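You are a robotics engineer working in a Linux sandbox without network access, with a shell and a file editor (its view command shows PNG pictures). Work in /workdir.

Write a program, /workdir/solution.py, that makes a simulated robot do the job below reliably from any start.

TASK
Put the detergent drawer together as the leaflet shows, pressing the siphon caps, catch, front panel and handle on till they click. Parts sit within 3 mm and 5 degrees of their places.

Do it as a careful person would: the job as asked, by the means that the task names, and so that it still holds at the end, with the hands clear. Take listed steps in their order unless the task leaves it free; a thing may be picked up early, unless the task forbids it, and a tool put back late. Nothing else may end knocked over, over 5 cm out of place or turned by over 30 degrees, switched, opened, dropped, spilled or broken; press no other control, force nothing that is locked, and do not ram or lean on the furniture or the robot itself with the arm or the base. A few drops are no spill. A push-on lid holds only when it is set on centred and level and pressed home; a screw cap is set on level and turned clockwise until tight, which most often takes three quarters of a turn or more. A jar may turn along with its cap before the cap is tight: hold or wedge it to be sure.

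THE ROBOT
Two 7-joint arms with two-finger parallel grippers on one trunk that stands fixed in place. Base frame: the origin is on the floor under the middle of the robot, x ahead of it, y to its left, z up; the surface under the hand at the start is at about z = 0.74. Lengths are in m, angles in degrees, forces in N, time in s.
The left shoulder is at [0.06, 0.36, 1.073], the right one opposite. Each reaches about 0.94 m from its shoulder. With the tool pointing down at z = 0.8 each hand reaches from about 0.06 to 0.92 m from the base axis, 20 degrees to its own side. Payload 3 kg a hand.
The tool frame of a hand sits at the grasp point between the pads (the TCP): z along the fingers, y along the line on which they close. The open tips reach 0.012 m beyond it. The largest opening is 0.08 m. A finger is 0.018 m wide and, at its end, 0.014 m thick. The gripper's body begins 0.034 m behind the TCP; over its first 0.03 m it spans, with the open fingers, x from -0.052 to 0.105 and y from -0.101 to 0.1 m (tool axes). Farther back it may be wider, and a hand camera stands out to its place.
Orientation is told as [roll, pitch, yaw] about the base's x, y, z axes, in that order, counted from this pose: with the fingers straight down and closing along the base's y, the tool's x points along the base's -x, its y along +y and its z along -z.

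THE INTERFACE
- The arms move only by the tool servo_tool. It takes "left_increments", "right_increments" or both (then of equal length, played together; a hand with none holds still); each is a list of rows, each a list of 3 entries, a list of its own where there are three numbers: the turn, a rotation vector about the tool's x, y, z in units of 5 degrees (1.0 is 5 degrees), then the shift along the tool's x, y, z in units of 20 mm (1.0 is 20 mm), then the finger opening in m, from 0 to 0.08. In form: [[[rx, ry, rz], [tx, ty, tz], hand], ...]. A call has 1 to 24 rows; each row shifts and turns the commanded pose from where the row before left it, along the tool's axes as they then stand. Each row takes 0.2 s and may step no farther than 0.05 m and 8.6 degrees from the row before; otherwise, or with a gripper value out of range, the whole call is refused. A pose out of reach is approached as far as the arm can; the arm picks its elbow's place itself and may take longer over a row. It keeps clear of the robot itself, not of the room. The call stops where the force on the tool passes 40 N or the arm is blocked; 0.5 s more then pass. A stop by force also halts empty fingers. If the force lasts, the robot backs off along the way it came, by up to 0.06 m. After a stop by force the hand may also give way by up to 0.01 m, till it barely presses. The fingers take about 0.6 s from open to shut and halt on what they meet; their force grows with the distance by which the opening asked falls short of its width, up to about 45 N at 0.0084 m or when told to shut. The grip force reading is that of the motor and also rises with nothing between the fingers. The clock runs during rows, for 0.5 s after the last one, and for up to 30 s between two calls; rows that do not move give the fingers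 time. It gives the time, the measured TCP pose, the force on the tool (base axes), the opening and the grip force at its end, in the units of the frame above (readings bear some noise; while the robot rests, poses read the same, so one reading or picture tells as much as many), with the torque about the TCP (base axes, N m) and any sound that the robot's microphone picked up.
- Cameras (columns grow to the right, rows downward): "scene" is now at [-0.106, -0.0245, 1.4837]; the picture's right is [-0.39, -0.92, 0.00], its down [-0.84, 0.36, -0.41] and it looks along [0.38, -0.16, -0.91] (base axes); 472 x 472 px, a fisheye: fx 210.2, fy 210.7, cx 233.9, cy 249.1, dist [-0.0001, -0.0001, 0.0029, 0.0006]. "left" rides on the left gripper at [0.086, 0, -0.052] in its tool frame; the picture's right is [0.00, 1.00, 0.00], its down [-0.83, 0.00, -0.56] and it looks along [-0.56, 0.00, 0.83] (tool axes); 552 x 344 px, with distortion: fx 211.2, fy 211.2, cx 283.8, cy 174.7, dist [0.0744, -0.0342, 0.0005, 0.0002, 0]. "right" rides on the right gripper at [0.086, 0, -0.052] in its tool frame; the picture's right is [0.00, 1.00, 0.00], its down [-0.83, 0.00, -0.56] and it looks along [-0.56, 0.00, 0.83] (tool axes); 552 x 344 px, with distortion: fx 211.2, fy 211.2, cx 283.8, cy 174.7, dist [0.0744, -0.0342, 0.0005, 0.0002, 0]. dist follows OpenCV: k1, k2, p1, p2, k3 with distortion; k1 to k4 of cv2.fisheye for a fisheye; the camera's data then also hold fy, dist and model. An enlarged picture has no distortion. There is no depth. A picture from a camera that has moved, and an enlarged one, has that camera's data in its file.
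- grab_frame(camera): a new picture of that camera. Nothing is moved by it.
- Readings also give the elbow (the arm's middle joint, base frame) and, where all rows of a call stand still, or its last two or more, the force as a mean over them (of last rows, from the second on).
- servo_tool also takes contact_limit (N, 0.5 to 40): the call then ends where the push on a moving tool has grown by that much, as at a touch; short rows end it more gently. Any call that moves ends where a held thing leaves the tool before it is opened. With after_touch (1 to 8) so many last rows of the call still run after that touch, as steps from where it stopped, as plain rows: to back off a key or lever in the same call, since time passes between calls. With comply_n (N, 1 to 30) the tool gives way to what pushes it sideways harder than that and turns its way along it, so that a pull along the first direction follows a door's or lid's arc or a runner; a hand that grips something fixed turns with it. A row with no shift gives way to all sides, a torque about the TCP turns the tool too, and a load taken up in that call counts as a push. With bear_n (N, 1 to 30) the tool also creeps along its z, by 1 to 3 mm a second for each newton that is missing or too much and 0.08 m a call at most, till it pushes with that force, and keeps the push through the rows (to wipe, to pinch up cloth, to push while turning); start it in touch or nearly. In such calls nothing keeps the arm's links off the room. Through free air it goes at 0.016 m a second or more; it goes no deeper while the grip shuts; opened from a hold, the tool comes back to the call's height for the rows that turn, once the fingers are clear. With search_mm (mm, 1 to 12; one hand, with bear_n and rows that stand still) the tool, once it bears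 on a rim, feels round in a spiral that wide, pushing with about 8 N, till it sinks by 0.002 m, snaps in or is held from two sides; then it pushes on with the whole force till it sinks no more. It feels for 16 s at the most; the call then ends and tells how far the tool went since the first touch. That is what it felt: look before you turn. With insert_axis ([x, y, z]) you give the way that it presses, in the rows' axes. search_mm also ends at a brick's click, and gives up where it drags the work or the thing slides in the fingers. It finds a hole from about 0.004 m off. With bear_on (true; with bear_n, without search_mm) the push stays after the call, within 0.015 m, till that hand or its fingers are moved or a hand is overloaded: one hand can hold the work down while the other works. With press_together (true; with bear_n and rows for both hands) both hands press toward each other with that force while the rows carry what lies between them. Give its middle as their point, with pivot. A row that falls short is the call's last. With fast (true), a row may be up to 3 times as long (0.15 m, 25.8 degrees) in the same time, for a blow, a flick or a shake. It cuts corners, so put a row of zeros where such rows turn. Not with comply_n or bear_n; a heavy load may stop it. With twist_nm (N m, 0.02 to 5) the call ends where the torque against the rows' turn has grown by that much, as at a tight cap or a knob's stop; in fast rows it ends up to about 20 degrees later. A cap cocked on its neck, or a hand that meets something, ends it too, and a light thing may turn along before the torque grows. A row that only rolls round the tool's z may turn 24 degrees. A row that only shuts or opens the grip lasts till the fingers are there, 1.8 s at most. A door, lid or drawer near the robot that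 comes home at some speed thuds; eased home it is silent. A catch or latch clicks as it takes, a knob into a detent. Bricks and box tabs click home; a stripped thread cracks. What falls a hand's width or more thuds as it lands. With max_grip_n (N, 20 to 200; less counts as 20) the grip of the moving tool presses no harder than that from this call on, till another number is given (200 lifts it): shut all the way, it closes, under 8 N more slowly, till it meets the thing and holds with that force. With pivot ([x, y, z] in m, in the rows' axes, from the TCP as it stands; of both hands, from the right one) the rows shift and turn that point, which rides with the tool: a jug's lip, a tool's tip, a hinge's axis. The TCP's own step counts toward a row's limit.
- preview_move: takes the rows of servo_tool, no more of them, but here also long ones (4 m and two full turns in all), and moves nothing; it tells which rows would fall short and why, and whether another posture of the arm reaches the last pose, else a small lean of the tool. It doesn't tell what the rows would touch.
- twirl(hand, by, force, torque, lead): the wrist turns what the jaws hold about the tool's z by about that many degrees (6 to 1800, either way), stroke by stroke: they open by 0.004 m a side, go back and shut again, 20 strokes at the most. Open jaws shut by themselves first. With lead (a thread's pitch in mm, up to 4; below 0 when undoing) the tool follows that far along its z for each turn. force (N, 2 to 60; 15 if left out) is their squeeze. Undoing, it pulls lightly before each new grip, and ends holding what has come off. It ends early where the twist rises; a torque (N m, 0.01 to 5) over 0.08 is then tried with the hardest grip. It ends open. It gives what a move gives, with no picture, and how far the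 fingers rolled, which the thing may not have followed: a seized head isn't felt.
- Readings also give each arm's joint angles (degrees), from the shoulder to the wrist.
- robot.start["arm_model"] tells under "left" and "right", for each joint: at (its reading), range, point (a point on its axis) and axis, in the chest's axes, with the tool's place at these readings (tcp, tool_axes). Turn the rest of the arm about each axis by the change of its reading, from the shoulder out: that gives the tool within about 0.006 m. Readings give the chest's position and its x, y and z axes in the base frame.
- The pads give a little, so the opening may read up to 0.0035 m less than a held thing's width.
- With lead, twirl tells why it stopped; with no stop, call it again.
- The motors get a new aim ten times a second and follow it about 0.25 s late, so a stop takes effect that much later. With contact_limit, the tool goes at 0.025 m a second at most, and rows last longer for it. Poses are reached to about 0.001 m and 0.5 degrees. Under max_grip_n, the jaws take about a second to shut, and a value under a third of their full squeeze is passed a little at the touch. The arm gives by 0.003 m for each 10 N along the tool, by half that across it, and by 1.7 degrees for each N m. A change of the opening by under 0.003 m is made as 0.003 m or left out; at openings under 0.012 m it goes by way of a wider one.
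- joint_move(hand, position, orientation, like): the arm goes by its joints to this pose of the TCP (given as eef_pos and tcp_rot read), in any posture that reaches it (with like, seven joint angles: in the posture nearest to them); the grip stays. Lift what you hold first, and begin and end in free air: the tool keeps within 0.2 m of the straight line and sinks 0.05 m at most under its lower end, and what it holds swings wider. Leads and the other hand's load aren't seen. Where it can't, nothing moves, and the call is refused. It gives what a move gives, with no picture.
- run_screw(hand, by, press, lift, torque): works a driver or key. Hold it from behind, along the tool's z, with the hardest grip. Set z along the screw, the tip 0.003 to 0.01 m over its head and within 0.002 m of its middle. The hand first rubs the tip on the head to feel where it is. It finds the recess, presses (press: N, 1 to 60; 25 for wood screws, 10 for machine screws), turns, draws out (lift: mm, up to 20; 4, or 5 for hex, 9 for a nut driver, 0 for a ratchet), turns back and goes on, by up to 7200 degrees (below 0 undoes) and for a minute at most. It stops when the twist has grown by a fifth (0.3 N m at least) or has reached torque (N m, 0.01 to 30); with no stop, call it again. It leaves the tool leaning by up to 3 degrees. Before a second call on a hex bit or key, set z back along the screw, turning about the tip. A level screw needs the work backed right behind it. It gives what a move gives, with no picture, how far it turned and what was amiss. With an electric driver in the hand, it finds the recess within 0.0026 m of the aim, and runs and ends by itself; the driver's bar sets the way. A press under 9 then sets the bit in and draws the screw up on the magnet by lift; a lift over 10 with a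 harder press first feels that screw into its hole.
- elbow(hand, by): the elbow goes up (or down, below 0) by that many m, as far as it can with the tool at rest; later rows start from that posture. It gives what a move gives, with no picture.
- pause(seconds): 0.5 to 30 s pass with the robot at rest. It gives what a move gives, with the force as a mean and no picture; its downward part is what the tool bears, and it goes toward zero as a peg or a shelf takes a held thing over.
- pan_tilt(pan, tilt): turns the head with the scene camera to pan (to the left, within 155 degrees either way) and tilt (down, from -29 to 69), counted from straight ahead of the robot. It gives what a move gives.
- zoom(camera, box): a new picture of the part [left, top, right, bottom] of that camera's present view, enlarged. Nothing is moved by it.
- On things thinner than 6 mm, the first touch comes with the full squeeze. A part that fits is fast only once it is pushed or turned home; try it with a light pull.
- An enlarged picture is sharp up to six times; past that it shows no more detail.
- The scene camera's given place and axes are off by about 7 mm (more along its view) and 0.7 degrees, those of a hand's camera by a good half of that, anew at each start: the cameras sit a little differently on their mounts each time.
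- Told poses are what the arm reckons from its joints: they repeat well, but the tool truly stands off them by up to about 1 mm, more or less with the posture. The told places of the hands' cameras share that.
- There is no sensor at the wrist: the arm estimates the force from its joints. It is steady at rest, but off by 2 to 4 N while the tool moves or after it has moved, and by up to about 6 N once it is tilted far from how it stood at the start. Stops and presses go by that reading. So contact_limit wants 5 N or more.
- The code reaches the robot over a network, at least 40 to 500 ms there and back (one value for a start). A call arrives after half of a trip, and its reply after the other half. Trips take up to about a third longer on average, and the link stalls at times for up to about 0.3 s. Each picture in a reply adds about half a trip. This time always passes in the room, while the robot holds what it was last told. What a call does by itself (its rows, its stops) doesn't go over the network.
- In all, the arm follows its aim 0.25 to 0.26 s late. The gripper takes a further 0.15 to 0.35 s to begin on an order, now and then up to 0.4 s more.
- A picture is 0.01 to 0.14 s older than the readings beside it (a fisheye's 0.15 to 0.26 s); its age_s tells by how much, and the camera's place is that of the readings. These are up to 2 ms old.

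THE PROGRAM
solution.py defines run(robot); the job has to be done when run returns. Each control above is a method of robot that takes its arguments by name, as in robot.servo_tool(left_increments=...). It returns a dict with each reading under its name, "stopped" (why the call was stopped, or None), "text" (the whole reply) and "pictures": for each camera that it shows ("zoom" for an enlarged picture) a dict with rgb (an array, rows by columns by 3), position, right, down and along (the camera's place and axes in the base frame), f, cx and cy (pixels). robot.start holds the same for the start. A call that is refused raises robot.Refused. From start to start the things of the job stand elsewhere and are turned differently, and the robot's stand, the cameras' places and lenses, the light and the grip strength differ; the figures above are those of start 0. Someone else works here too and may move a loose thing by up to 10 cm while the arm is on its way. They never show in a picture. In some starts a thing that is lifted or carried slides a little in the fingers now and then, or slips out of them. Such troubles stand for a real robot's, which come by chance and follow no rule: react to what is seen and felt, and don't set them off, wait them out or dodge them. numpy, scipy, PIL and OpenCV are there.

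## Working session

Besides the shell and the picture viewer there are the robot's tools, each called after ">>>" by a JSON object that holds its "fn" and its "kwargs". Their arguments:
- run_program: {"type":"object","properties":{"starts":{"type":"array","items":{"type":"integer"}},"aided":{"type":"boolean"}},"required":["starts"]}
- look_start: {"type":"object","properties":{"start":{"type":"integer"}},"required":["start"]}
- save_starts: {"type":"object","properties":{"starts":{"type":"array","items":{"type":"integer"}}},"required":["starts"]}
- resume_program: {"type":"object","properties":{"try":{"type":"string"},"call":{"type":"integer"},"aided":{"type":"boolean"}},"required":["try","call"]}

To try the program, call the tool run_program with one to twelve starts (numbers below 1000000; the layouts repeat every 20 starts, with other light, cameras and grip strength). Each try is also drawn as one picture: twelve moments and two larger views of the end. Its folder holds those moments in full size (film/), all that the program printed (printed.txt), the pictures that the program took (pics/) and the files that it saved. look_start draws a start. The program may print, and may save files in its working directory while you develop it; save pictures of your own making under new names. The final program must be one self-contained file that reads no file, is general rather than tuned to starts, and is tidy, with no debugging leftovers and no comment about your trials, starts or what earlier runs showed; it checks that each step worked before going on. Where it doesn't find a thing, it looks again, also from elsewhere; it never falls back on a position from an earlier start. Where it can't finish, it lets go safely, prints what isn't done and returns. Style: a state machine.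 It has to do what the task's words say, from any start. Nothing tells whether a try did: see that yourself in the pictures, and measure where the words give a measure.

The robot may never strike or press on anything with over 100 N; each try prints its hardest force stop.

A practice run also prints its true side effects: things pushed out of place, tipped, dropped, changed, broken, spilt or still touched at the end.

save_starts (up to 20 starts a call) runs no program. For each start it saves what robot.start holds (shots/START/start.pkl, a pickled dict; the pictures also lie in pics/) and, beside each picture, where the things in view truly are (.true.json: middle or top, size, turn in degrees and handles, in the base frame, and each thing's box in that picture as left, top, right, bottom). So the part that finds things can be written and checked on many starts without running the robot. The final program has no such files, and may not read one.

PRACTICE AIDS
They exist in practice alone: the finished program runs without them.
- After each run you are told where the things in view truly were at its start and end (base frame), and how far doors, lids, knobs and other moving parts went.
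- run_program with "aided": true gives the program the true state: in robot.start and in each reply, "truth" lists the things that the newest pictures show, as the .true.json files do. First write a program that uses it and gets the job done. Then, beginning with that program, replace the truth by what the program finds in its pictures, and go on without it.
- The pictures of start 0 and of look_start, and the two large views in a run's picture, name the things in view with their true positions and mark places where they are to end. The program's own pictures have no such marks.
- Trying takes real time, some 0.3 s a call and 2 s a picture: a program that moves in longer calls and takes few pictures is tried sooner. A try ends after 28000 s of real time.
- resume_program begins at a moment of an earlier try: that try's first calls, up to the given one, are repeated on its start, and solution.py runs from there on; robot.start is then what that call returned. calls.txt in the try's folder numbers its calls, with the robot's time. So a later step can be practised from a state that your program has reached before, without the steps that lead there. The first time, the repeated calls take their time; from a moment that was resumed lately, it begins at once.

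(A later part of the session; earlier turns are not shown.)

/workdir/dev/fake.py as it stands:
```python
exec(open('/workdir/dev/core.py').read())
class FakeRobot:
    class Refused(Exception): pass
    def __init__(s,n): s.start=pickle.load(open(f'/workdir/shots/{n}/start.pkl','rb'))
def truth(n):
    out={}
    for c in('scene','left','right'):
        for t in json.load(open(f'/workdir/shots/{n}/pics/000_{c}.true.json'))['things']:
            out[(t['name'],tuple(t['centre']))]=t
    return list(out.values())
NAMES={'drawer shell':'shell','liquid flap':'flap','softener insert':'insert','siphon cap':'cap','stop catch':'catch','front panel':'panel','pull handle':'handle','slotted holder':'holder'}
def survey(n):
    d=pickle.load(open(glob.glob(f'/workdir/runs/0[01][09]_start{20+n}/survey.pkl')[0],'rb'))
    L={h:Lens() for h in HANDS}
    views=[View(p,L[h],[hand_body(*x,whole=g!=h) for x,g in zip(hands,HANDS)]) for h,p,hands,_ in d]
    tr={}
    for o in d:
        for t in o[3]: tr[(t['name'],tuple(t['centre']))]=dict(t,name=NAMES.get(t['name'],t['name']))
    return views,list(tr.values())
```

```bash
cd /workdir && cat src/40_arms.py && cat dev/log.py dev/resume.py dev/inject.py dev/summ.py
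```

```text
# ---------------------------------------------------------------- the arms

DOWN = turn("y", 180)
CAMERA_IN_TOOL = np.array([0.086, 0.0, -0.052])
OPEN, SHUT = 0.08, 0.8 * MM
PAD, TIP = 3.5 * MM, 12.3 * MM      # how far the pads' middle and the fingertips lie beyond the TCP
HAND_BALLS = np.array([(0, 0, -210, 75), (0, 0, -130, 60), (0, 60, -70, 55), (0, -60, -70, 55),
                       (90, 0, -65, 40), (0, 0, 0, 60)]) * MM


def tool_pose(position, yaw, pitch=0.0):
    return shift(*position) @ turn("z", yaw) @ DOWN @ turn("y", pitch)


@functools.cache
def hand_shape(opening_mm, whole):
    """The fingers in the tool frame; with the gripper, camera and wrist if the whole hand is wanted."""
    g = opening_mm / 2
    tip = box((-9.5, 9.5), (g, g + 14), (-5, 12.3))
    shank = prism([(g + 6, -5), (g + 14, -5), (g + 25, -23), (g + 25, -34), (g + 10, -34), (g + 10, -20)], "x", (-10.5, 10.5))
    palm = prism(mirrored([(20, -34), (32, -70), (32, -105)]), "y", (-103, 103))
    camera = prism([(76, -60), (94, -46), (114, -72), (96, -87)], "y", (-21, 21))
    bracket = prism([(88, -66), (88, -80), (30, -102), (30, -86)], "y", (-10, 10))
    plug = box((-53, -28), (-22, 22), (-88, -41))
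    wrist = round_piece([(48, -105), (48, -260)], sides=8)
    return Shape(both(tip, "y") + both(shank, "y") + [palm, camera, bracket, plug, wrist] * whole, step=8.0)


def hand_body(pose, opening, whole=True):
    return Body(hand_shape(round(opening / MM), whole), pose)


def clearance(body, others, limit=0.03):
    """About how far the body stays from the others, told up to the limit."""
    least, centre = limit, body.centre()
    for other in others:
        if np.linalg.norm(other.centre() - centre) - other.shape.radius - body.shape.radius < least:
            for a, b in ((body.shape, other.shape), (other.shape, body.shape)):
                relative = inv(other.pose) @ body.pose if a is body.shape else inv(body.pose) @ other.pose
                points = apply(relative, a.outline)
                points = points[((points > b.low - least) & (points < b.high + least)).all(1)]
                if len(points):
                    least = min(least, b.distance(points).min())
            if least < 0:
                break
    return least


class Slipped(Exception):
    """A hand has lost what it held."""


class Arm:
    """One arm: its readings, its kinematics and its basic moves."""

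    def __init__(self, rig, name):
        self.rig, self.name, self.lens = rig, name, Lens()
        self.side = 1 if name == "left" else -1
        model, chest = rig.readings["arm_model"][name], np.array(rig.readings["chest position"])
        self.axes, self.joint_points = unit(np.array(model["axis"])), np.array(model["point"]) + chest
        self.rest, self.limits = np.radians(model["at"]), np.array(model["range"])
        self.rest_tool = shift(*(model["tcp"] + chest))
        self.rest_tool[:3, :3] = np.array(model["tool_axes"]).T
        self.shoulder = self.joint_points[0]
        self.parking = tool_pose((0.42, 0.5 * self.side, 1.05), 0)
        self.read()
        self.aim, self.opening, self.load, self.sight = self.pose, OPEN, None, None

    def read(self):
        def reading(what):
            return np.array(self.rig.readings[f"{self.name}_{what}"], float)
        self.pose = shift(*reading("eef_pos"))
        self.pose[:3, :3] = Rotation.from_euler("xyz", reading("tcp_rot"), degrees=True).as_matrix() @ DOWN[:3, :3]
        self.width, self.joints = float(reading("grip_width")), reading("joint angles")

    def hand(self, whole=True):
        return hand_body(self.pose, self.width, whole)

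    def bearing(self, point):
        return np.degrees(np.arctan2(point[..., 1] - self.shoulder[1], point[..., 0] - self.shoulder[0]))

    def distance_to(self, point):
        return np.linalg.norm((np.asarray(point) - self.shoulder)[..., :2], axis=-1)

    def lean_and_yaw(self, poses):
        """Splits orientations into a lean (rotation vector) and a yaw counted the way the wrist can turn."""
        along = poses[..., :3, 2]
        axis = np.stack([along[..., 1], -along[..., 0], 0 * along[..., 0]], -1)
        lean = unit(axis) * np.arccos(np.clip(-along[..., 2:], -1, 1))
        ahead = Rotation.from_rotvec(-lean).apply(-poses[..., :3, 0])
        lowest = self.bearing(poses[..., :3, 3]) - 45 * self.side - 180
        return lean, (np.degrees(np.arctan2(ahead[..., 1], ahead[..., 0])) - lowest) % 360 + lowest

    def _chain(self, joints):
        rotation, position = np.tile(np.eye(3), (len(joints), 1, 1)), np.zeros((len(joints), 3))
        axes, points = [], []
        for axis, point, angle in zip(self.axes, self.joint_points, (joints - self.rest).T):
            axes.append(rotation @ axis)
            points.append(rotation @ point + position)
            cross = np.cross(np.eye(3), axis)
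            angle = angle[:, None, None]
            rotation = rotation @ (np.eye(3) + np.sin(angle) * cross + (1 - np.cos(angle)) * (cross @ cross))
            position = points[-1] - rotation @ point
        tip = rotation @ self.rest_tool[:3, 3] + position
        return tip, rotation @ self.rest_tool[:3, :3], np.stack(axes, 1), np.stack(points, 1)

    def solve(self, poses):
        """Joint angles with the elbow up for each pose, and a strain that grows toward the arm's limits."""
        poses = np.asarray(poses).reshape(-1, 4, 4)
        bearing = self.bearing(poses[:, :3, 3])
        joints = np.tile([0.0, 15, 0, 120, 0, 45, 0], (len(poses), 1))
        joints[:, 0], joints[:, 6] = -self.side * bearing, self.side * (self.lean_and_yaw(poses)[1] - bearing)
        joints, ease = np.radians(joints), np.array([1, 1, 0.1, 1, 1, 1, 1])
        low, high = np.radians(np.maximum(self.limits[:, 0], [-180, -180, -180, 30, -180, -180, -360])), np.radians(self.limits[:, 1])
        for _ in range(22):
            tip, rotation, axes, points = self._chain(joints)
            miss = np.c_[poses[:, :3, 3] - tip, 0.1 * np.cross(rotation, poses[:, :3, :3], axis=1).sum(2)]
            slope = np.concatenate([np.cross(axes, tip[:, None] - points), 0.2 * axes], 2) * ease[:, None]
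            square = slope.transpose(0, 2, 1) @ slope + 2e-4 * np.eye(6)
            step = (slope @ np.linalg.solve(square, miss[..., None]))[..., 0] * ease
            joints = np.clip(joints + step / np.maximum(1, np.abs(step).max(1, keepdims=True) / 0.4), low, high)
        joints = np.degrees(joints)
        easy = np.array([[-120, 120], [-35, 75], [-90, 90], [58, 148], [-85, 85], [18, 150], [-185, 95]])
        beyond = np.maximum(np.maximum(easy[:, 0] - joints, joints - easy[:, 1]), 0)
        cramped = np.maximum(np.array([0.32, TABLE + 0.2]) - points[:, 5, ::2], 0)
        strain = ((beyond / 12) ** 2).sum(1) + ((cramped / (0.05, 0.02)) ** 2).sum(1)
        return joints, np.where(np.linalg.norm(miss, axis=1) < 1.5 * MM, strain, np.inf)

    def balls(self, joints):
        """Centres and radii of balls that enclose the forearm, the hand and its load at these joint angles."""
        tip, rotation, _, points = self._chain(np.radians(np.atleast_2d(joints)))
        forearm = np.stack([points[:, 3] * (1 - s) + points[:, 5] * s for s in (0, 0.33, 0.66, 1)], 1)
        hand = HAND_BALLS
        if self.load:
            shape = self.load.shape
            hand = np.vstack([hand, np.c_[apply(self.load.local, box(*zip(shape.low, shape.high))), np.full(8, 0.015)]])
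        centres = np.concatenate([forearm, tip[:, None] + hand[:, :3] @ rotation.transpose(0, 2, 1)], 1)
        return centres, np.r_[np.full(4, 0.075), hand[:, 3]]

    def apart(self, joints):
        """How far this arm stays from the other one at each of these postures."""
        other = self.rig.other(self)
        (mine, radii), (theirs, other_radii) = self.balls(joints), other.balls(other.joints)
        return (np.linalg.norm(mine[:, :, None] - theirs[0], axis=-1) - radii[:, None] - other_radii).min((1, 2))

    def between(self, start, goal, step=0.045, angle=8.0):
        """Poses from start to goal along a straight line, the goal included."""
        (lean_a, yaw_a), (lean_b, yaw_b) = self.lean_and_yaw(start), self.lean_and_yaw(goal)
        distance, direct = gap(start, goal)
        if direct < 10:
            yaw_b = yaw_a + (yaw_b - yaw_a + 180) % 360 - 180
        swing = np.hypot(yaw_b - yaw_a, np.degrees(np.linalg.norm(lean_b - lean_a))) * 1.05
        count = max(1, int(np.ceil(max(distance / step, swing / angle))))
        return [twist(np.r_[start[:3, 3] + (goal - start)[:3, 3] * s, lean_a + (lean_b - lean_a) * s])
                @ turn("z", yaw_a + (yaw_b - yaw_a) * s) @ DOWN for s in np.arange(1, count + 1) / count]

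    def play(self, poses, **options):
        """Sends the poses as rows. Returns why they were stopped, or None."""
        for first in range(0, len(poses), 24):
            path = [self.aim] + poses[first:first + 24]
            steps = [untwist(inv(a) @ b) for a, b in itertools.pairwise(path)]
            rows = [[(np.degrees(s[3:]) / 5).tolist(), (s[:3] / 0.02).tolist(), self.opening] for s in steps]
            stopped = self.rig.call("servo_tool", **{f"{self.name}_increments": rows}, **options)["stopped"]
            self.aim = path[-1]
            if stopped:
                passed = [a @ twist(step * s) for a, step in zip(path, steps) for s in np.linspace(0, 1, 12)]
                self.aim = min(passed, key=lambda pose: np.dot(gap(pose, self.pose), (1, MM)))
            distance, angle = gap(self.aim, self.pose)
            strayed = (distance > 0.012 or angle > 5) and (stopped or not options)
            if strayed or "now the measured one" in (stopped or ""):
                self.aim, stopped = self.pose, stopped or "fell short"
            self.rig.check_loads()
            if stopped:
                return stopped
        return None

    def glide(self, goal, step=0.045, **options):
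        return self.play(self.between(self.aim, goal, step), **options)

    def home_in(self, goal):
        """A short move through free air that also makes up for a drift between the aim and the tool."""
        for _ in range(3):
            if stopped := self.glide(goal, 0.02):
                return stopped
            distance, angle = gap(goal, self.pose)
            near = distance < 0.9 * MM and angle < 0.45
            self.aim = self.aim @ twist(untwist(inv(self.aim) @ self.pose) * (0.25 if near else 0.8))
            if near:
                break
        return None

    def lower(self, goal, limit, step=2.5 * MM):
        """A slow move that ends at a touch. Returns how far above the goal the tool then stands."""
        self.glide(goal, step, contact_limit=limit)
        if gap(self.aim, self.pose)[0] > 5 * MM:
            self.glide(self.pose)
        return self.pose[2, 3] - goal[2, 3]

    def grip(self, opening):
        self.opening = float(np.clip(opening, 0, OPEN))
        self.play([self.aim] * 2)

    def drift(self):
        """How far the joints are from the easy posture for the present pose."""
        return np.abs(self.solve(self.aim)[0][0] - self.joints).max()

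    def unfold(self, goal):
        """Goes by the joints to the easy posture at a pose high above the table."""
        angles = Rotation.from_matrix(goal[:3, :3] @ DOWN[:3, :3]).as_euler("xyz", degrees=True)
        with contextlib.suppress(self.rig.robot.Refused):
            self.rig.call("joint_move", hand=self.name, position=goal[:3, 3].tolist(),
                          orientation=angles.tolist(), like=self.solve(goal)[0][0].tolist())
            self.aim = self.pose

    def look(self, points=None):
        """A new view: the whole picture, or enlarged so that it just holds the points."""
        self.rig.check_loads()
        hands = [arm.hand(whole=arm is not self) for arm in self.rig.arms]
        if points is not None and self.sight:
            whole, pose = self.sight
            pixels = np.clip(whole.project(apply(pose @ inv(self.pose), points))[0], 0, whole.size)
            size = whole.size * np.clip(((np.ptp(pixels, axis=0) + 6) / whole.size).max(), 1 / 6, 1)
            corner = np.clip((pixels.min(0) + pixels.max(0) - size) / 2, 0, whole.size - size)
            if size[0] < 0.92 * whole.size[0]:
                frame = np.round(np.r_[corner, corner + size]).astype(int).tolist()
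                return View(self.rig.call("zoom", camera=self.name, box=frame)["pictures"]["zoom"], self.lens, hands)
        view = View(self.rig.call("grab_frame", camera=self.name)["pictures"][self.name], self.lens, hands)
        self.sight = view, self.pose
        return view


class Rig:
    """The robot: its latest readings, its two arms and the clicks that it has heard."""

    def __init__(self, robot):
        self.robot, self.readings, self.clicks = robot, dict(robot.start), 0
        self.arms = [Arm(self, name) for name in HANDS]

    def call(self, control, **arguments):
        reply = getattr(self.robot, control)(**arguments)
        self.readings.update(reply)
        for arm in self.arms:
            arm.read()
        self.clicks += bool(re.search(r"heard:.*(snap|click)", reply["text"]))
        return reply

    def check_loads(self):
        if any(arm.load and arm.width < SHUT for arm in self.arms):
            raise Slipped

    def other(self, arm):
        return self.arms[1 - self.arms.index(arm)]


# ======== practice logging (not part of the final program)
import pickle, time, traceback, sys
np.set_printoptions(precision=2, suppress=True, linewidth=200)
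_LOG = open('log.txt', 'w'); _N = [0]; _J = [None]; _C = [0]
def log(*a): print(*a, file=_LOG, flush=True)
def show(T): return '[%.1f %.1f %.1f | %.1f %.1f %.1f]' % (*(T[:3, 3] * 1000), *Rotation.from_matrix(T[:3, :3]).as_euler('xyz', degrees=True))
def _snapshot(job):
    w = job.world
    def car(b): return None if b.carrier is None else 'shell' if b.carrier is w.shell else 'holder' if b.carrier is w.holder else b.carrier.name
    m = job.move
    return dict(shell=w.shell.pose, holder=w.holder.pose, leaflet=[b.pose for b in w.leaflet], parts=[s.part and (car(s.part), s.part.local, s.part.pose) for s in w.steps],
                done=[s.done for s in w.steps], askew=[s.askew for s in w.steps], places=[[b.centre() for b in s.places] for s in w.steps], clutter=w.table and [(c.shape.pieces[0], c.pose) for c in w.table.clutter], lens=[(a.lens.error, a.lens.cast) for a in job.rig.arms], call=_C[0], clicks=job.rig.clicks - job.clicks,
                arms=[(a.aim, a.opening, a.pose, a.width) for a in job.rig.arms], jams=job.jams,
                move=m and (m.arm.name, next((i for i, s in enumerate(w.steps) if s.part is m.body), -1), m.hold, m.width, m.goal, m.rest, m.ease, m.early, m.opening, m.then and (m.then.hold, m.then.width, m.then.opening, m.then.goal, m.then.rest, m.then.early)))
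_look = Arm.look
def look(self, points=None):
    v = _look(self, points); _N[0] += 1; v.n = _N[0]
    pic = dict(rgb=cv2.imencode('.png', v.rgb)[1], position=v.told[:3, 3], right=v.told[:3, 0], down=v.told[:3, 1], along=v.told[:3, 2], f=v.f, cx=v.middle[0], cy=v.middle[1], dist=v.bend)
    pickle.dump(dict(hand=self.name, pic=pic, before=_snapshot(_J[0]), truth=self.rig.readings.get('truth'), state=_S[0]), open('v%03d.pkl' % v.n, 'wb'))
    return v
Arm.look = look
_call = Rig.call
def call(self, control, **k):
    r = _call(self, control, **k); _C[0] += 1
    if control in ('servo_tool', 'joint_move', 'elbow'):
        h = k.get('hand') or ('left' if 'left_increments' in k else 'right'); a = self.arms[h == 'right']
        heard = [l for l in r['text'].split('\n') if l.startswith('heard')]
        opts = {x: y for x, y in k.items() if 'increments' not in x and control == 'servo_tool'}
        if r['stopped'] or heard or opts or control == 'joint_move':
            log('    c%d' % _C[0], h[0], control[:5], opts, 'z%.1f' % ((a.pose[2, 3] - TABLE) * 1e3), 'F', np.array(r[h + '_contact_force']), 'w%.1f' % (a.width * 1e3), re.sub(r'\(.*?\)|the force on the tool changed by as much as was asked|; the commanded pose now lies.*?got', '', r['stopped'] or '')[:170], *heard)
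    return r
Rig.call = call
_play = Arm.play
def play(self, poses, **k):
    r = _play(self, poses, **k)
    if r == 'fell short': log('    FELL SHORT', self.name, show(poses[-1]), show(self.pose), self.joints)
    elif len(poses) > 6 and not k:
        d = np.abs(self.solve(self.aim)[0][0] - self.joints).max()
        if d > 35: log('    posture off', self.name, round(d), self.joints)
    return r
Arm.play = play
_home = Arm.home_in
def home_in(self, goal):
    c = _C[0]; r = _home(self, goal)
    if _S[0] == 'insert' or _C[0] - c > 2: log('    home', _C[0] - c, show(inv(goal) @ self.pose))
    return r
Arm.home_in = home_in
_fit = fit
def fit(body, views, doubt, others=(), tries=60):
    p = body.pose; s = _fit(body, views, doubt, others, tries)
    if _S[0] not in ('survey', 'search') and tries > 10:
        name = [k for k, x in SHAPES.items() if x is body.shape][0]
        log('    fit', name, [v.n for v in views], '%.2f' % s, show(inv(p) @ body.pose))
    return s
_S = ['']; _W = [0]
_grip = Arm.grip
def grip(self, opening):
    _grip(self, opening)
    if opening == 0: _W[0] = self.width; log('    shut w%.1f' % (self.width * 1e3))
Arm.grip = grip
def _wrap(name):
    f = getattr(Job, name)
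    def g(self):
        _S[0] = name; t = time.process_time()
        log('%s %s c%d t%.0f v%d' % (name.upper(), self.step and self.step.name, _C[0], self.rig.readings['t'], _N[0]))
        r = f(self); m = self.move
        if name == 'plan' and m and r in (self.approach, self.drag): log('    move', m.arm.name, self.moved and self.moved.name, 'seat' if m.goal is None else show(m.goal), 'pick', show(m.tool()), 'w%.0f cost %.1f early %.0f' % (m.width * 1e3, m.cost, m.early * 1e3))
        if name == 'plan' and r == self.approach and m.then: log('    then', show(m.goal @ m.hold), show(m.goal @ m.then.hold), 'take', show(m.then.hold), 'give', show(m.hold), 'early %.0f' % (m.then.early * 1e3))
        if name == 'plan' and r == self.survey: log('    ! no plan')
        if name == 'align' and m.arm.load: log('    in hand', show(m.body.local @ m.hold), 'shell', show(self.world.shell.pose))
        if name in ('insert', 'press') and m.arm.load: log('    part at', show(inv(self.world.shell.pose @ m.rest) @ m.body.pose))
        if name == 'survey': log('    lens', [np.r_[a.lens.error[:3] * 1e3, np.degrees(a.lens.error[3:6])] for a in self.rig.arms], 'shell', show(self.world.shell.pose), [s.part and (s.part.centre()[:2] * 1e3).round().astype(int).tolist() for s in self.world.steps if s.kind.stand is None])
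        if time.process_time() - t > 6: log('    cpu %.0f' % (time.process_time() - t))
        if name == 'survey' and self.world.table: pickle.dump(self.world.table.to_edge, open('table.pkl', 'wb'))
        if name == 'grasp' and r == self.approach: log('    ! missed w%.1f' % (_W[0] * 1e3))
        pickle.dump(dict(_snapshot(self), next=r and r.__name__), open('s%03d_%s.pkl' % (_C[0], name), 'wb'))
        return r
    g.__name__ = name
    setattr(Job, name, g)
for _n in STATES if 'STATES' in globals() else 'survey search put_down plan approach grasp slide drag lift carry hand_over set_down align insert press let_go push check dropped finish give_up'.split(): _wrap(_n)
_find = World.find
def find(self, step, views, place):
    r = _find(self, step, views, place); rig = _J[0].rig
    want = dict(cap='siphon', flap='flap', insert='insert', catch='catch', panel='panel', handle='handle').get(step.name, step.name)
    ts = [t for t in rig.readings.get('truth') or [] if want in t['name']]
    log('    find', step.name, [v.n for v in views], (place * 1e3).round(), r and (show(step.part.pose), (step.part.centre() * 1e3).round(), 'tilt %.0f' % np.degrees(np.arccos(step.part.pose[2, 2]))), 'truth', [(t['centre'], t['yaw'], t['tilt']) for t in ts])
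    log('    !', 'not found' if not r else ('in shell' if step.part.carrier else 'askew') if step.askew else 'at seat' if step.part.carrier else 'level')
    return r
World.find = find
_settle = World.settle
def settle(self, views, lenses=()):
    r = _settle(self, views, lenses); log('    settle', np.array(r), 'wobble', np.array([np.linalg.norm(v.wobble[:3]) * 1e3 for v in views])); return r
World.settle = settle
def run(robot):
    job = _J[0] = Job(robot); t0 = time.time()
    try: job.run(job.survey)
    except Exception: log(traceback.format_exc()); print(traceback.format_exc()[-600:])
    log('END t%.0f calls %d views %d cpu %.0f real %.0f' % (job.rig.readings['t'], _C[0], _N[0], time.process_time(), time.time() - t0))


# ======== practice only: goes on from a snapshot of an earlier try (dev/resume_at.txt: "RUN SNAPSHOT [STATE]")
import glob
def restore_job(robot, run, snap):
    folder = glob.glob('/workdir/runs/' + run + '*')[0]; d = pickle.load(open(glob.glob(folder + '/' + snap + '*.pkl')[0], 'rb'))
    first = pickle.load(open('/workdir/shots/%d/start.pkl' % (int(re.search(r'start(\d+)', folder)[1]) % 20), 'rb'))
    class R:
        Refused = robot.Refused; start = {**first, **robot.start}
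        def __getattr__(s, k): return getattr(robot, k)
    job = _J[0] = Job(R()); w = job.world; job.calibrated = True; _C[0] = d['call']; job.jams = d['jams']; job.clicks = -d['clicks']
    w.shell.pose, w.holder.pose, w.leaflet = d['shell'], d['holder'], [Body(SHAPES['leaflet'], p) for p in d['leaflet']]
    w.table = t = Table.__new__(Table); t.chart = Chart([])
    files = glob.glob(folder + '/table.pkl')
    t.to_edge = pickle.load(open(files[0], 'rb')) if files else np.load('/workdir/dev/worlds/edge%d.npy' % (int(re.search(r'start(\d+)', folder)[1]) % 20))
    t.clutter = [Body(Shape([p / MM], step=8.0), pose) for p, pose in d['clutter']]
    arms = dict(zip(HANDS, job.rig.arms)); car = {None: None, 'shell': w.shell, 'holder': w.holder, **arms}
    for a, l, s in zip(job.rig.arms, d['lens'], d['arms']): a.lens.error, a.lens.cast = l; a.aim, a.opening = s[:2]
    for s, p, done, askew, places in zip(w.steps, d['parts'], d['done'], d['askew'], d['places']):
        s.put(p and Body(s.kind.shape, p[1], car[p[0]]), askew); s.done = done
        s.places = [Body(s.kind.shape, shift(*(c - s.kind.shape.middle))) for c in places]
        if p and p[0] in arms: arms[p[0]].load = s.part
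    if m := d['move']:
        m = tuple(m) + (np.eye(4), 0.0)[len(m) - 6:]
        job.move = Move(arms[m[0]], w.steps[m[1]].part if m[1] >= 0 else w.shell, m[2], m[6], m[3], m[8] if len(m) > 8 else m[3] + 0.012, 0, m[4], m[5], m[7])
        if len(m) > 9 and (t := m[9]): job.move.then = Move(job.rig.other(job.move.arm), job.move.body, t[0], np.eye(4), t[1], t[2], 0, *t[3:])
    return job, d.get('next')
def run(robot):
    words = open('/workdir/dev/resume_at.txt').read().split(); t0 = time.time()
    job, state = restore_job(robot, *words[:2]); state = words[2] if len(words) > 2 else state
    try:
        if state == 'test': exec(open('/workdir/dev/resume_test.py').read(), globals(), dict(job=job))
        else: job.run(getattr(job, state))
    except Exception: log(traceback.format_exc()); print(traceback.format_exc()[-600:])
    log('END t%.0f calls %d views %d cpu %.0f real %.0f' % (job.rig.readings['t'], _C[0], _N[0], time.process_time(), time.time() - t0))


# ======== practice only: opens the fingers on the way, to practise finding a fallen part
import os
_RNG = np.random.default_rng(int(re.search(r'start(\d+)', os.getcwd())[1])); _ASKED = set(); _OPEN_FROM = [None]; _CHANCE = 0.45
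_play2, _call2 = Arm.play, Rig.call
def call(self, control, **k):
    if _OPEN_FROM[0] and control == 'servo_tool':
        first, width = _OPEN_FROM[0]; _OPEN_FROM[0] = None
        for row in (k.get('left_increments') or k['right_increments'])[first:]: row[2] = width
    return _call2(self, control, **k)
Rig.call = call
def play(self, poses, **k):
    step = self.load and _J[0].moved
    if step and _S[0] == 'carry' and len(poses) > 7 and step not in _ASKED:
        _ASKED.add(step)
        if _RNG.random() < _CHANCE:
            cut = int(_RNG.integers(3, len(poses))); first = max(cut - 5, 0)
            if first: _play2(self, poses[:first])
            load, self.load = self.load, None
            _OPEN_FROM[0] = (cut - first - 2, min(0.08, self.width + 0.008))
            _play2(self, poses[first:cut]); self.grip(0); self.load = load
            log('    ! let fall %d/%d' % (cut, len(poses)))
            raise Slipped
    return _play2(self, poses, **k)
Arm.play = play
_give_up = Job.give_up
def give_up(self):
    _give_up(self)
    if self.step and self.calibrated:
        self.step.places = []; self.step.done = True
        return self.plan
Job.give_up = give_up
"""usage: summ.py RUNPREFIX  -> one compact block per run"""
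import sys,glob,re
AB=dict(SURVEY='SURVEY',PLAN='p',APPROACH='a',GRASP='g',SLIDE='SLIDE',LIFT='l',CARRY='c',SET_DOWN='D',HAND_OVER='H',ALIGN='A',INSERT='I',PRESS='P',LET_GO='o',PUSH='U',CHECK='k',DROPPED='DROPPED',FINISH='FIN',GIVE_UP='GIVEUP',PUT_DOWN='PUTDOWN')
for d in sorted(glob.glob('/workdir/runs/'+sys.argv[1]+'*')):
    L=open(d+'/log.txt').read().split('\n'); out=[]; cur=None; notes=[]
    for l in L:
        m=re.match(r'([A-Z_]+) (.*?) c(\d+) t(\d+) v(\d+)',l)
        if m:
            if m[2]!=cur: cur=m[2]; out.append(' | %s c%s:'%(cur.split()[0],m[3]))
            a=AB.get(m[1],m[1]); out.append(a if len(a)==1 else ' %s(c%s) '%(a,m[3]))
        elif l.startswith('    move'): out.append('<%s>'%l.split()[1][0].upper())
        elif 'heard: snap' in l: out.append('*')
        elif 'heard' in l: out.append('[%s]'%l.split('heard:')[1].strip())
        elif 'FELL' in l: out.append('[short]')
        elif 'joint' in l: out.append('[J]')
        elif l.startswith('    !'): out.append('[%s]'%l[5:].strip())
        elif l.startswith('END') or 'Error' in l: notes.append(l)
    s=''.join(out); s=re.sub(r'p<(.)>aglcAI(P\*?ok|oU\*)',r'\1ok',s); s=s.replace('aglcD','D')
    print(d.split('/')[-1],*notes,'\n  ',s[:2500])
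```

```bash
cd /workdir && cat src/35_finding.py && cat dev/t_lost.py dev/replay.py
```

```text
# ---------------------------------------------------------------- finding things

class Chart:
    """Views laid flat on a patch of the table, less what the known bodies and the hands hide."""

    def __init__(self, views, known=(), middle=(0.72, 0.0), half=(0.46, 0.8), cell=4 * MM, margin=6 * MM):
        self.views, self.cell = views, cell
        axes = [m + cell * np.arange(-round(h / cell), round(h / cell) + 1) for m, h in zip(middle, half)]
        self.grid = np.stack(np.meshgrid(*axes, indexing="ij"), -1)
        self.masks = [view.covered(known, margin) for view in views]

    def layers(self, colour, height=0.0):
        """For each view, how surely each cell shows the colour at this height; NaN where it is not seen."""
        points = np.dstack([self.grid, np.full(self.grid.shape[:2], TABLE + height)])
        layers = []
        for view, mask in zip(self.views, self.masks):
            pixels, depth = view.project(points)
            seen = view.inside(pixels) & (depth > 0.02) & (view.sample(pixels, mask) == 0)
            layers.append(np.where(seen, view.sample(pixels, view.shares[colour]), np.nan))
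        return np.array(layers)

    def somewhere(self, colour, heights=(0.0,), unseen=0.0):
        return np.nan_to_num(np.fmax.reduce(np.vstack([self.layers(colour, h) for h in heights])), nan=unseen)

    def everywhere(self, colour, heights=(0.0,), unseen=0.0):
        return np.nan_to_num(np.fmin.reduce(np.vstack([self.layers(colour, h) for h in heights])), nan=unseen)

    def cells(self, points):
        return (np.asarray(points)[..., :2] - self.grid[0, 0]) / self.cell

    def lookup(self, image, points):
        index = np.round(self.cells(points)).astype(int).clip(0, np.array(image.shape) - 1)
        return image[index[..., 0], index[..., 1]]

    def best_place(self, patterns, yaws, reach):
        """Where patterns (a map, and a region as a test of x and y) fit best. Returns the pose and the mean fit."""
        steps = self.cell * np.arange(-round(reach / self.cell), round(reach / self.cell) + 1)
        offsets = np.dstack(np.meshgrid(steps, steps, indexing="ij"))
        best = None, -1.0
        for yaw in yaws:
            x, y = np.moveaxis(offsets @ turn("z", yaw)[:2, :2], 2, 0)
            score = sum(cv2.filter2D(image, -1, (region(x, y) / region(x, y).sum()).astype(np.float32),
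                                     borderType=cv2.BORDER_CONSTANT) for image, region in patterns) / len(patterns)
            if score.max() > best[1]:
                best = on_table(*self.grid[np.unravel_index(score.argmax(), score.shape)], yaw), score.max()
        return best

    def shadow(self, body, view):
        """The cells that the body hides in this view."""
        eye, image = view.pose()[:3, 3], np.zeros(self.grid.shape[:2], np.float32)
        for piece in body.shape.pieces:
            rays = apply(body.pose, piece) - eye
            cells = self.cells(eye + rays * (TABLE - eye[2]) / np.minimum(rays[:, 2:], -0.01))
            middle = cells.mean(0)
            cells = cells - 0.4 * unit(cells - middle)
            cv2.fillConvexPoly(image, cv2.convexHull(np.round(cells[:, ::-1] * 8).astype(np.int32)), 1.0, shift=3)
        return image


def band(half_x, half_y, inner, outer):
    """The region between two margins around a rectangle."""
    def region(x, y):
        beyond = np.maximum(np.abs(x) - half_x, np.abs(y) - half_y)
        return (beyond > inner) & (beyond < outer)
    return region


def find_leaflet(views):
    """The standing leaflet, by its lower edge."""
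    chart = Chart(views)
    edge = band(1.0, 0.21, 0.004, 0.025)
    patterns = [(chart.everywhere(WHITE, unseen=0.5), lambda x, y: (x > 0.004) & (x < 0.03) & (np.abs(y) < 0.206)),
                (chart.somewhere(MAT, unseen=0.5), lambda x, y: (x < -0.004) & (x > -0.02) & (np.abs(y) < 0.23)),
                (chart.somewhere(MAT, unseen=0.5), lambda x, y: (x > 0) & (x < 0.08) & edge(x, y))]
    pose, score = chart.best_place(patterns, np.arange(-40, 41, 2), 0.26)
    return Body(SHAPES["leaflet"], pose) if score > 0.7 else None


def find_box(name, views, known):
    """The shell or the holder, by its footprint; which end is the front is left open."""
    chart = Chart(views, known)
    if name == "shell":
        half, heights = (0.08, 0.11), (0.0, 0.05)
        inside = 1 - np.maximum(chart.somewhere(MAT, heights, 0.5), chart.somewhere(WOOD, heights))
    else:
        half, heights = (0.115, 0.08), (0.005,)
        inside = chart.somewhere(WOOD, heights, 0.4)
    patterns = [(inside, band(*half, -0.03, -0.002)), (chart.somewhere(MAT, heights, 0.5), band(*half, 0.002, 0.016))]
    pose, score = chart.best_place(patterns, np.arange(0, 180, 3), 0.17)
    return Body(SHAPES[name], pose) if score > 0.72 else None


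class Table:
    """Where the table top is, and what stands on it besides the known bodies."""

    def __init__(self, views, known):
        self.chart = chart = Chart(views, known, margin=0.012)
        mat = chart.somewhere(MAT, unseen=-1.0)
        sure = cv2.morphologyEx((mat > 0.7).astype(np.uint8), cv2.MORPH_OPEN, np.ones((7, 7), np.uint8))
        top = cv2.fillConvexPoly(np.zeros_like(sure), cv2.convexHull(cv2.findNonZero(sure)), 1)
        self.to_edge = cv2.distanceTransform(np.pad(top, 1), cv2.DIST_L2, 5)[1:-1, 1:-1] * chart.cell
        strange = ((mat >= 0) & (mat < 0.3) & (self.to_edge > 0.012)).astype(np.uint8)
        count, labels = cv2.connectedComponents(cv2.morphologyEx(strange, cv2.MORPH_OPEN, np.ones((8, 8), np.uint8)))
        self.clutter = []
        for label in range(1, count):
            outline = cv2.convexHull(chart.grid[labels == label].astype(np.float32))[:, 0]
            middle = outline.mean(0)
            shape = Shape([prism((outline - middle) / MM, "z", (0, 105))], step=8.0)
            self.clutter.append(Body(shape, on_table(*middle, 0)))

    def inland(self, points):
        """How far each point lies from the table's edge."""
        return self.chart.lookup(self.to_edge, points)


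def resting(shape, rest, x, y, yaw):
    """The pose of a shape that rests on the table in the given attitude, with its middle over x, y."""
    pose = turn("z", yaw) @ rest
    middle = apply(pose, shape.middle)
    return shift(x - middle[0], y - middle[1], TABLE - apply(pose, shape.corners)[:, 2].min()) @ pose


def match_outline(kind, views, known, seed):
    """The resting poses near the seed whose outlines cover the most of the part's colour, best first.
    Each comes with a measure of how well the colour fills its outline and ends there."""
    shape = kind.shape
    chart = Chart(views, known, seed, [2.4 * shape.radius] * 2, shape.radius / 24, 3 * MM)
    layers = chart.layers(shape.colour)
    used = np.argsort(np.isnan(layers[:, 36:-36, 36:-36]).mean((1, 2)))[:3]
    evidence = np.pad(np.nan_to_num(2 * layers - 1, nan=-0.1), ((0, 0), (16, 16), (16, 16))).astype(np.float32)

    def place(rest, yaw):
        body = Body(shape, resting(shape, rest, *seed, yaw))
        shadows = {i: chart.shadow(body, views[i]) for i in used}
        score = sum(cv2.matchTemplate(evidence[i], shadows[i], cv2.TM_CCORR) for i in used)
        row, column = np.unravel_index(score.argmax(), score.shape)
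        area = sum((shadows[i] * ~np.isnan(layers[i])).sum() for i in used) + 0.3 * shadows[used[0]].sum()
        beyond = [cv2.dilate(shadows[i], np.ones((17, 17))) > cv2.dilate(shadows[i], np.ones((9, 9))) for i in used]
        spill = np.concatenate([evidence[i, row:, column:][:len(ring), :len(ring)][ring] for i, ring in zip(used, beyond)])
        body.pose = shift(*(np.array([row, column]) - 16) * chart.cell) @ body.pose
        return score.max(), score.max() / max(area, 1) - 2 * np.maximum(spill, 0).sum() / max(len(spill), 1), body

    rough = sorted(((place(rest, yaw)[0], rest, yaw) for rest, yaws in kind.rests for yaw in yaws), key=lambda entry: -entry[0])
    return sorted((place(rest, yaw + by) for _, rest, yaw in rough[:12] for by in (-5, 0, 5)), key=lambda entry: -entry[0])


def spot(kind, views, known, table=None, near=None):
    """The likeliest resting poses of a part of this kind, apart from the known bodies; none if it is not seen."""
    chart = Chart(views, known) if near is None else Chart(views, known, near[:2], (0.16, 0.16))
    layers = chart.layers(kind.shape.colour, 0.012)
    mean = np.nansum(layers, 0) / np.maximum((~np.isnan(layers)).sum(0), 1)
    if table is not None:
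        mean = mean * (table.inland(chart.grid) > 0.008)
    size = 2 * round(0.35 * kind.shape.radius / chart.cell) + 1
    mean = cv2.GaussianBlur(mean.astype(np.float32), (2 * size + 1, 2 * size + 1), size / 2)
    peaks = np.argwhere((mean > 0.15) & (mean == cv2.dilate(mean, np.ones((2 * size + 1,) * 2, np.uint8))))
    best = []
    for peak in sorted(peaks, key=lambda p: -mean[tuple(p)])[:6]:
        found = match_outline(kind, views, known, chart.grid[tuple(peak)])
        if found and found[0][1] > 0.2 and (not best or found[0][1] > best[0][1]):
            best = found
    return [body for _, _, body in best]
"""usage: t_lost.py RUNPREFIX [index...]  replays logged finds"""
exec(open('/workdir/dev/replay.py').read())
import ast
def cases(prefix):
    for f in sorted(glob.glob('/workdir/runs/'+prefix+'*/log.txt')):
        for l in open(f):
            m=re.match(r'    find (.*?) (\[[\d, ]*\]) \[(.*?)\] (.*) truth (.*)',l)
            if m: yield f.split('/')[-2],m[1],ast.literal_eval(m[2]),np.array([float(x) for x in m[3].split()])*MM,ast.literal_eval(m[5])
def setup(run,name,ns,place):
    views=[load(run,n) for n in ns]; w=views[-1].world; n=int(re.search(r'start(\d+)',run)[1])%20
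    for v in views: v.lens=w.lenses[v.hand]
    w.table=t=Table.__new__(Table); t.chart=Chart([]); t.to_edge=np.load(f'/workdir/dev/worlds/edge{n}.npy'); t.clutter=[]
    step=[s for s in w.steps if s.name==name and s.part is None and not s.done][0]
    w.confirm(views,place)
    return w,step,views
def pictures(views,bodies,centre,size=(330,250),label=''):
    out=[]
    for v in views:
        px,d=v.project(centre[None]); im=cv2.getRectSubPix(overlay(v,bodies,1.5),size,tuple(map(float,px[0]*1.5))); cv2.putText(im,label,(3,12),0,0.45,(255,255,0),1); out.append(im); label=''
    return out
if __name__=='__main__':
    ims=[]; _support=support; verbose='-v' in sys.argv; args=[a for a in sys.argv[2:] if a!='-v']
    def support(body,views,others=()):
        r=_support(body,views,others)
        if verbose: print('     %6.0f %.2f clr %.1f'%(r*1e3,edge_score(body,views,others)[0],clearance(body,others)*1e3),show(body.pose),(body.centre()*1e3).round())
        return r
    for i,(run,name,ns,place,tr) in enumerate(cases(sys.argv[1])):
        if args and str(i) not in args: continue
        w,step,views=setup(run,name,ns,place); t=time.time(); ok=w.find(step,views,place)
        if ok:
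            c=step.part.centre(); T=min(tr,key=lambda t:np.linalg.norm(c-t[0])) if tr else None; tilt=np.degrees(np.arccos(step.part.pose[2,2]))
            print(i,run,name,'seat' if step.part.carrier else 'askew' if step.askew else 'level','off %s tilt %.0f yaw %.0f'%(T and ((c-T[0])*1e3).round(),tilt,heading(step.part.pose)),T,'%.0fs'%(time.time()-t),flush=True)
        else: print(i,run,name,'NOT FOUND',tr,place,flush=True)
        ims+=pictures(views[:4],[step.part] if ok else [],step.part.centre() if ok else place,label='%d %s'%(i,name))
    pack(ims,'/tmp/o.png',1330)
exec(open('/workdir/dev/fake.py').read())
class FakeArm:
    def __init__(s,name,st): s.name=name; s.aim,s.opening,s.pose,s.width=st
def restore(snap,layout=None):
    w=World(); w.shell.pose=snap['shell']; w.holder.pose=snap['holder']; w.leaflet=[Body(SHAPES['leaflet'],p) for p in snap['leaflet']]
    w.arms={h:FakeArm(h,a) for h,a in zip(HANDS,snap['arms'])}
    w.lenses={h:Lens(*[x.copy() for x in l]) for h,l in zip(HANDS,snap['lens'])}
    car={None:None,'shell':w.shell,'holder':w.holder,**w.arms}
    for s,p,d in zip(w.steps,snap['parts'],snap['done']):
        s.part=p and Body(s.kind.shape,p[1],car[p[0]]); s.done=d
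    for s,a in zip(w.steps,snap.get('askew',[])): s.askew=a
    return w
def load(run,n,lenses=None):
    d=pickle.load(open(glob.glob(f'/workdir/runs/{run}*/v{n:03d}.pkl')[0],'rb')); w=restore(d['before'])
    pic=dict(d['pic'],rgb=cv2.imdecode(d['pic']['rgb'],1))
    v=View(pic,(lenses or w.lenses)[d['hand']],[hand_body(a.pose,a.width,h!=d['hand']) for h,a in w.arms.items()])
    v.n,v.hand,v.state,v.truth,v.world,v.snap=n,d['hand'],d['state'],d['truth'],w,d['before']
    return v
def everything(w): return w.known()+[s.part for s in w.steps if s.part and s.part not in w.known()]
def offline(run,snap):
    """world + planner from a state snapshot"""
    folder=glob.glob('/workdir/runs/'+run+'*')[0]; d=pickle.load(open(sorted(glob.glob(folder+'/'+snap+'*.pkl'))[0],'rb')); n=int(re.search(r'start(\d+)',folder)[1])%20
    w=restore(d); w.table=t=Table.__new__(Table); t.chart=Chart([]); t.to_edge=np.load(f'/workdir/dev/worlds/edge{n}.npy')
    t.clutter=[Body(Shape([p/MM],step=8.0),pose) for p,pose in d.get('clutter') or []]
    rig=Rig(FakeRobot(n))
    for a,s in zip(rig.arms,d['arms']): a.aim=a.pose=s[0]
    return w,Planner(rig,w)
```

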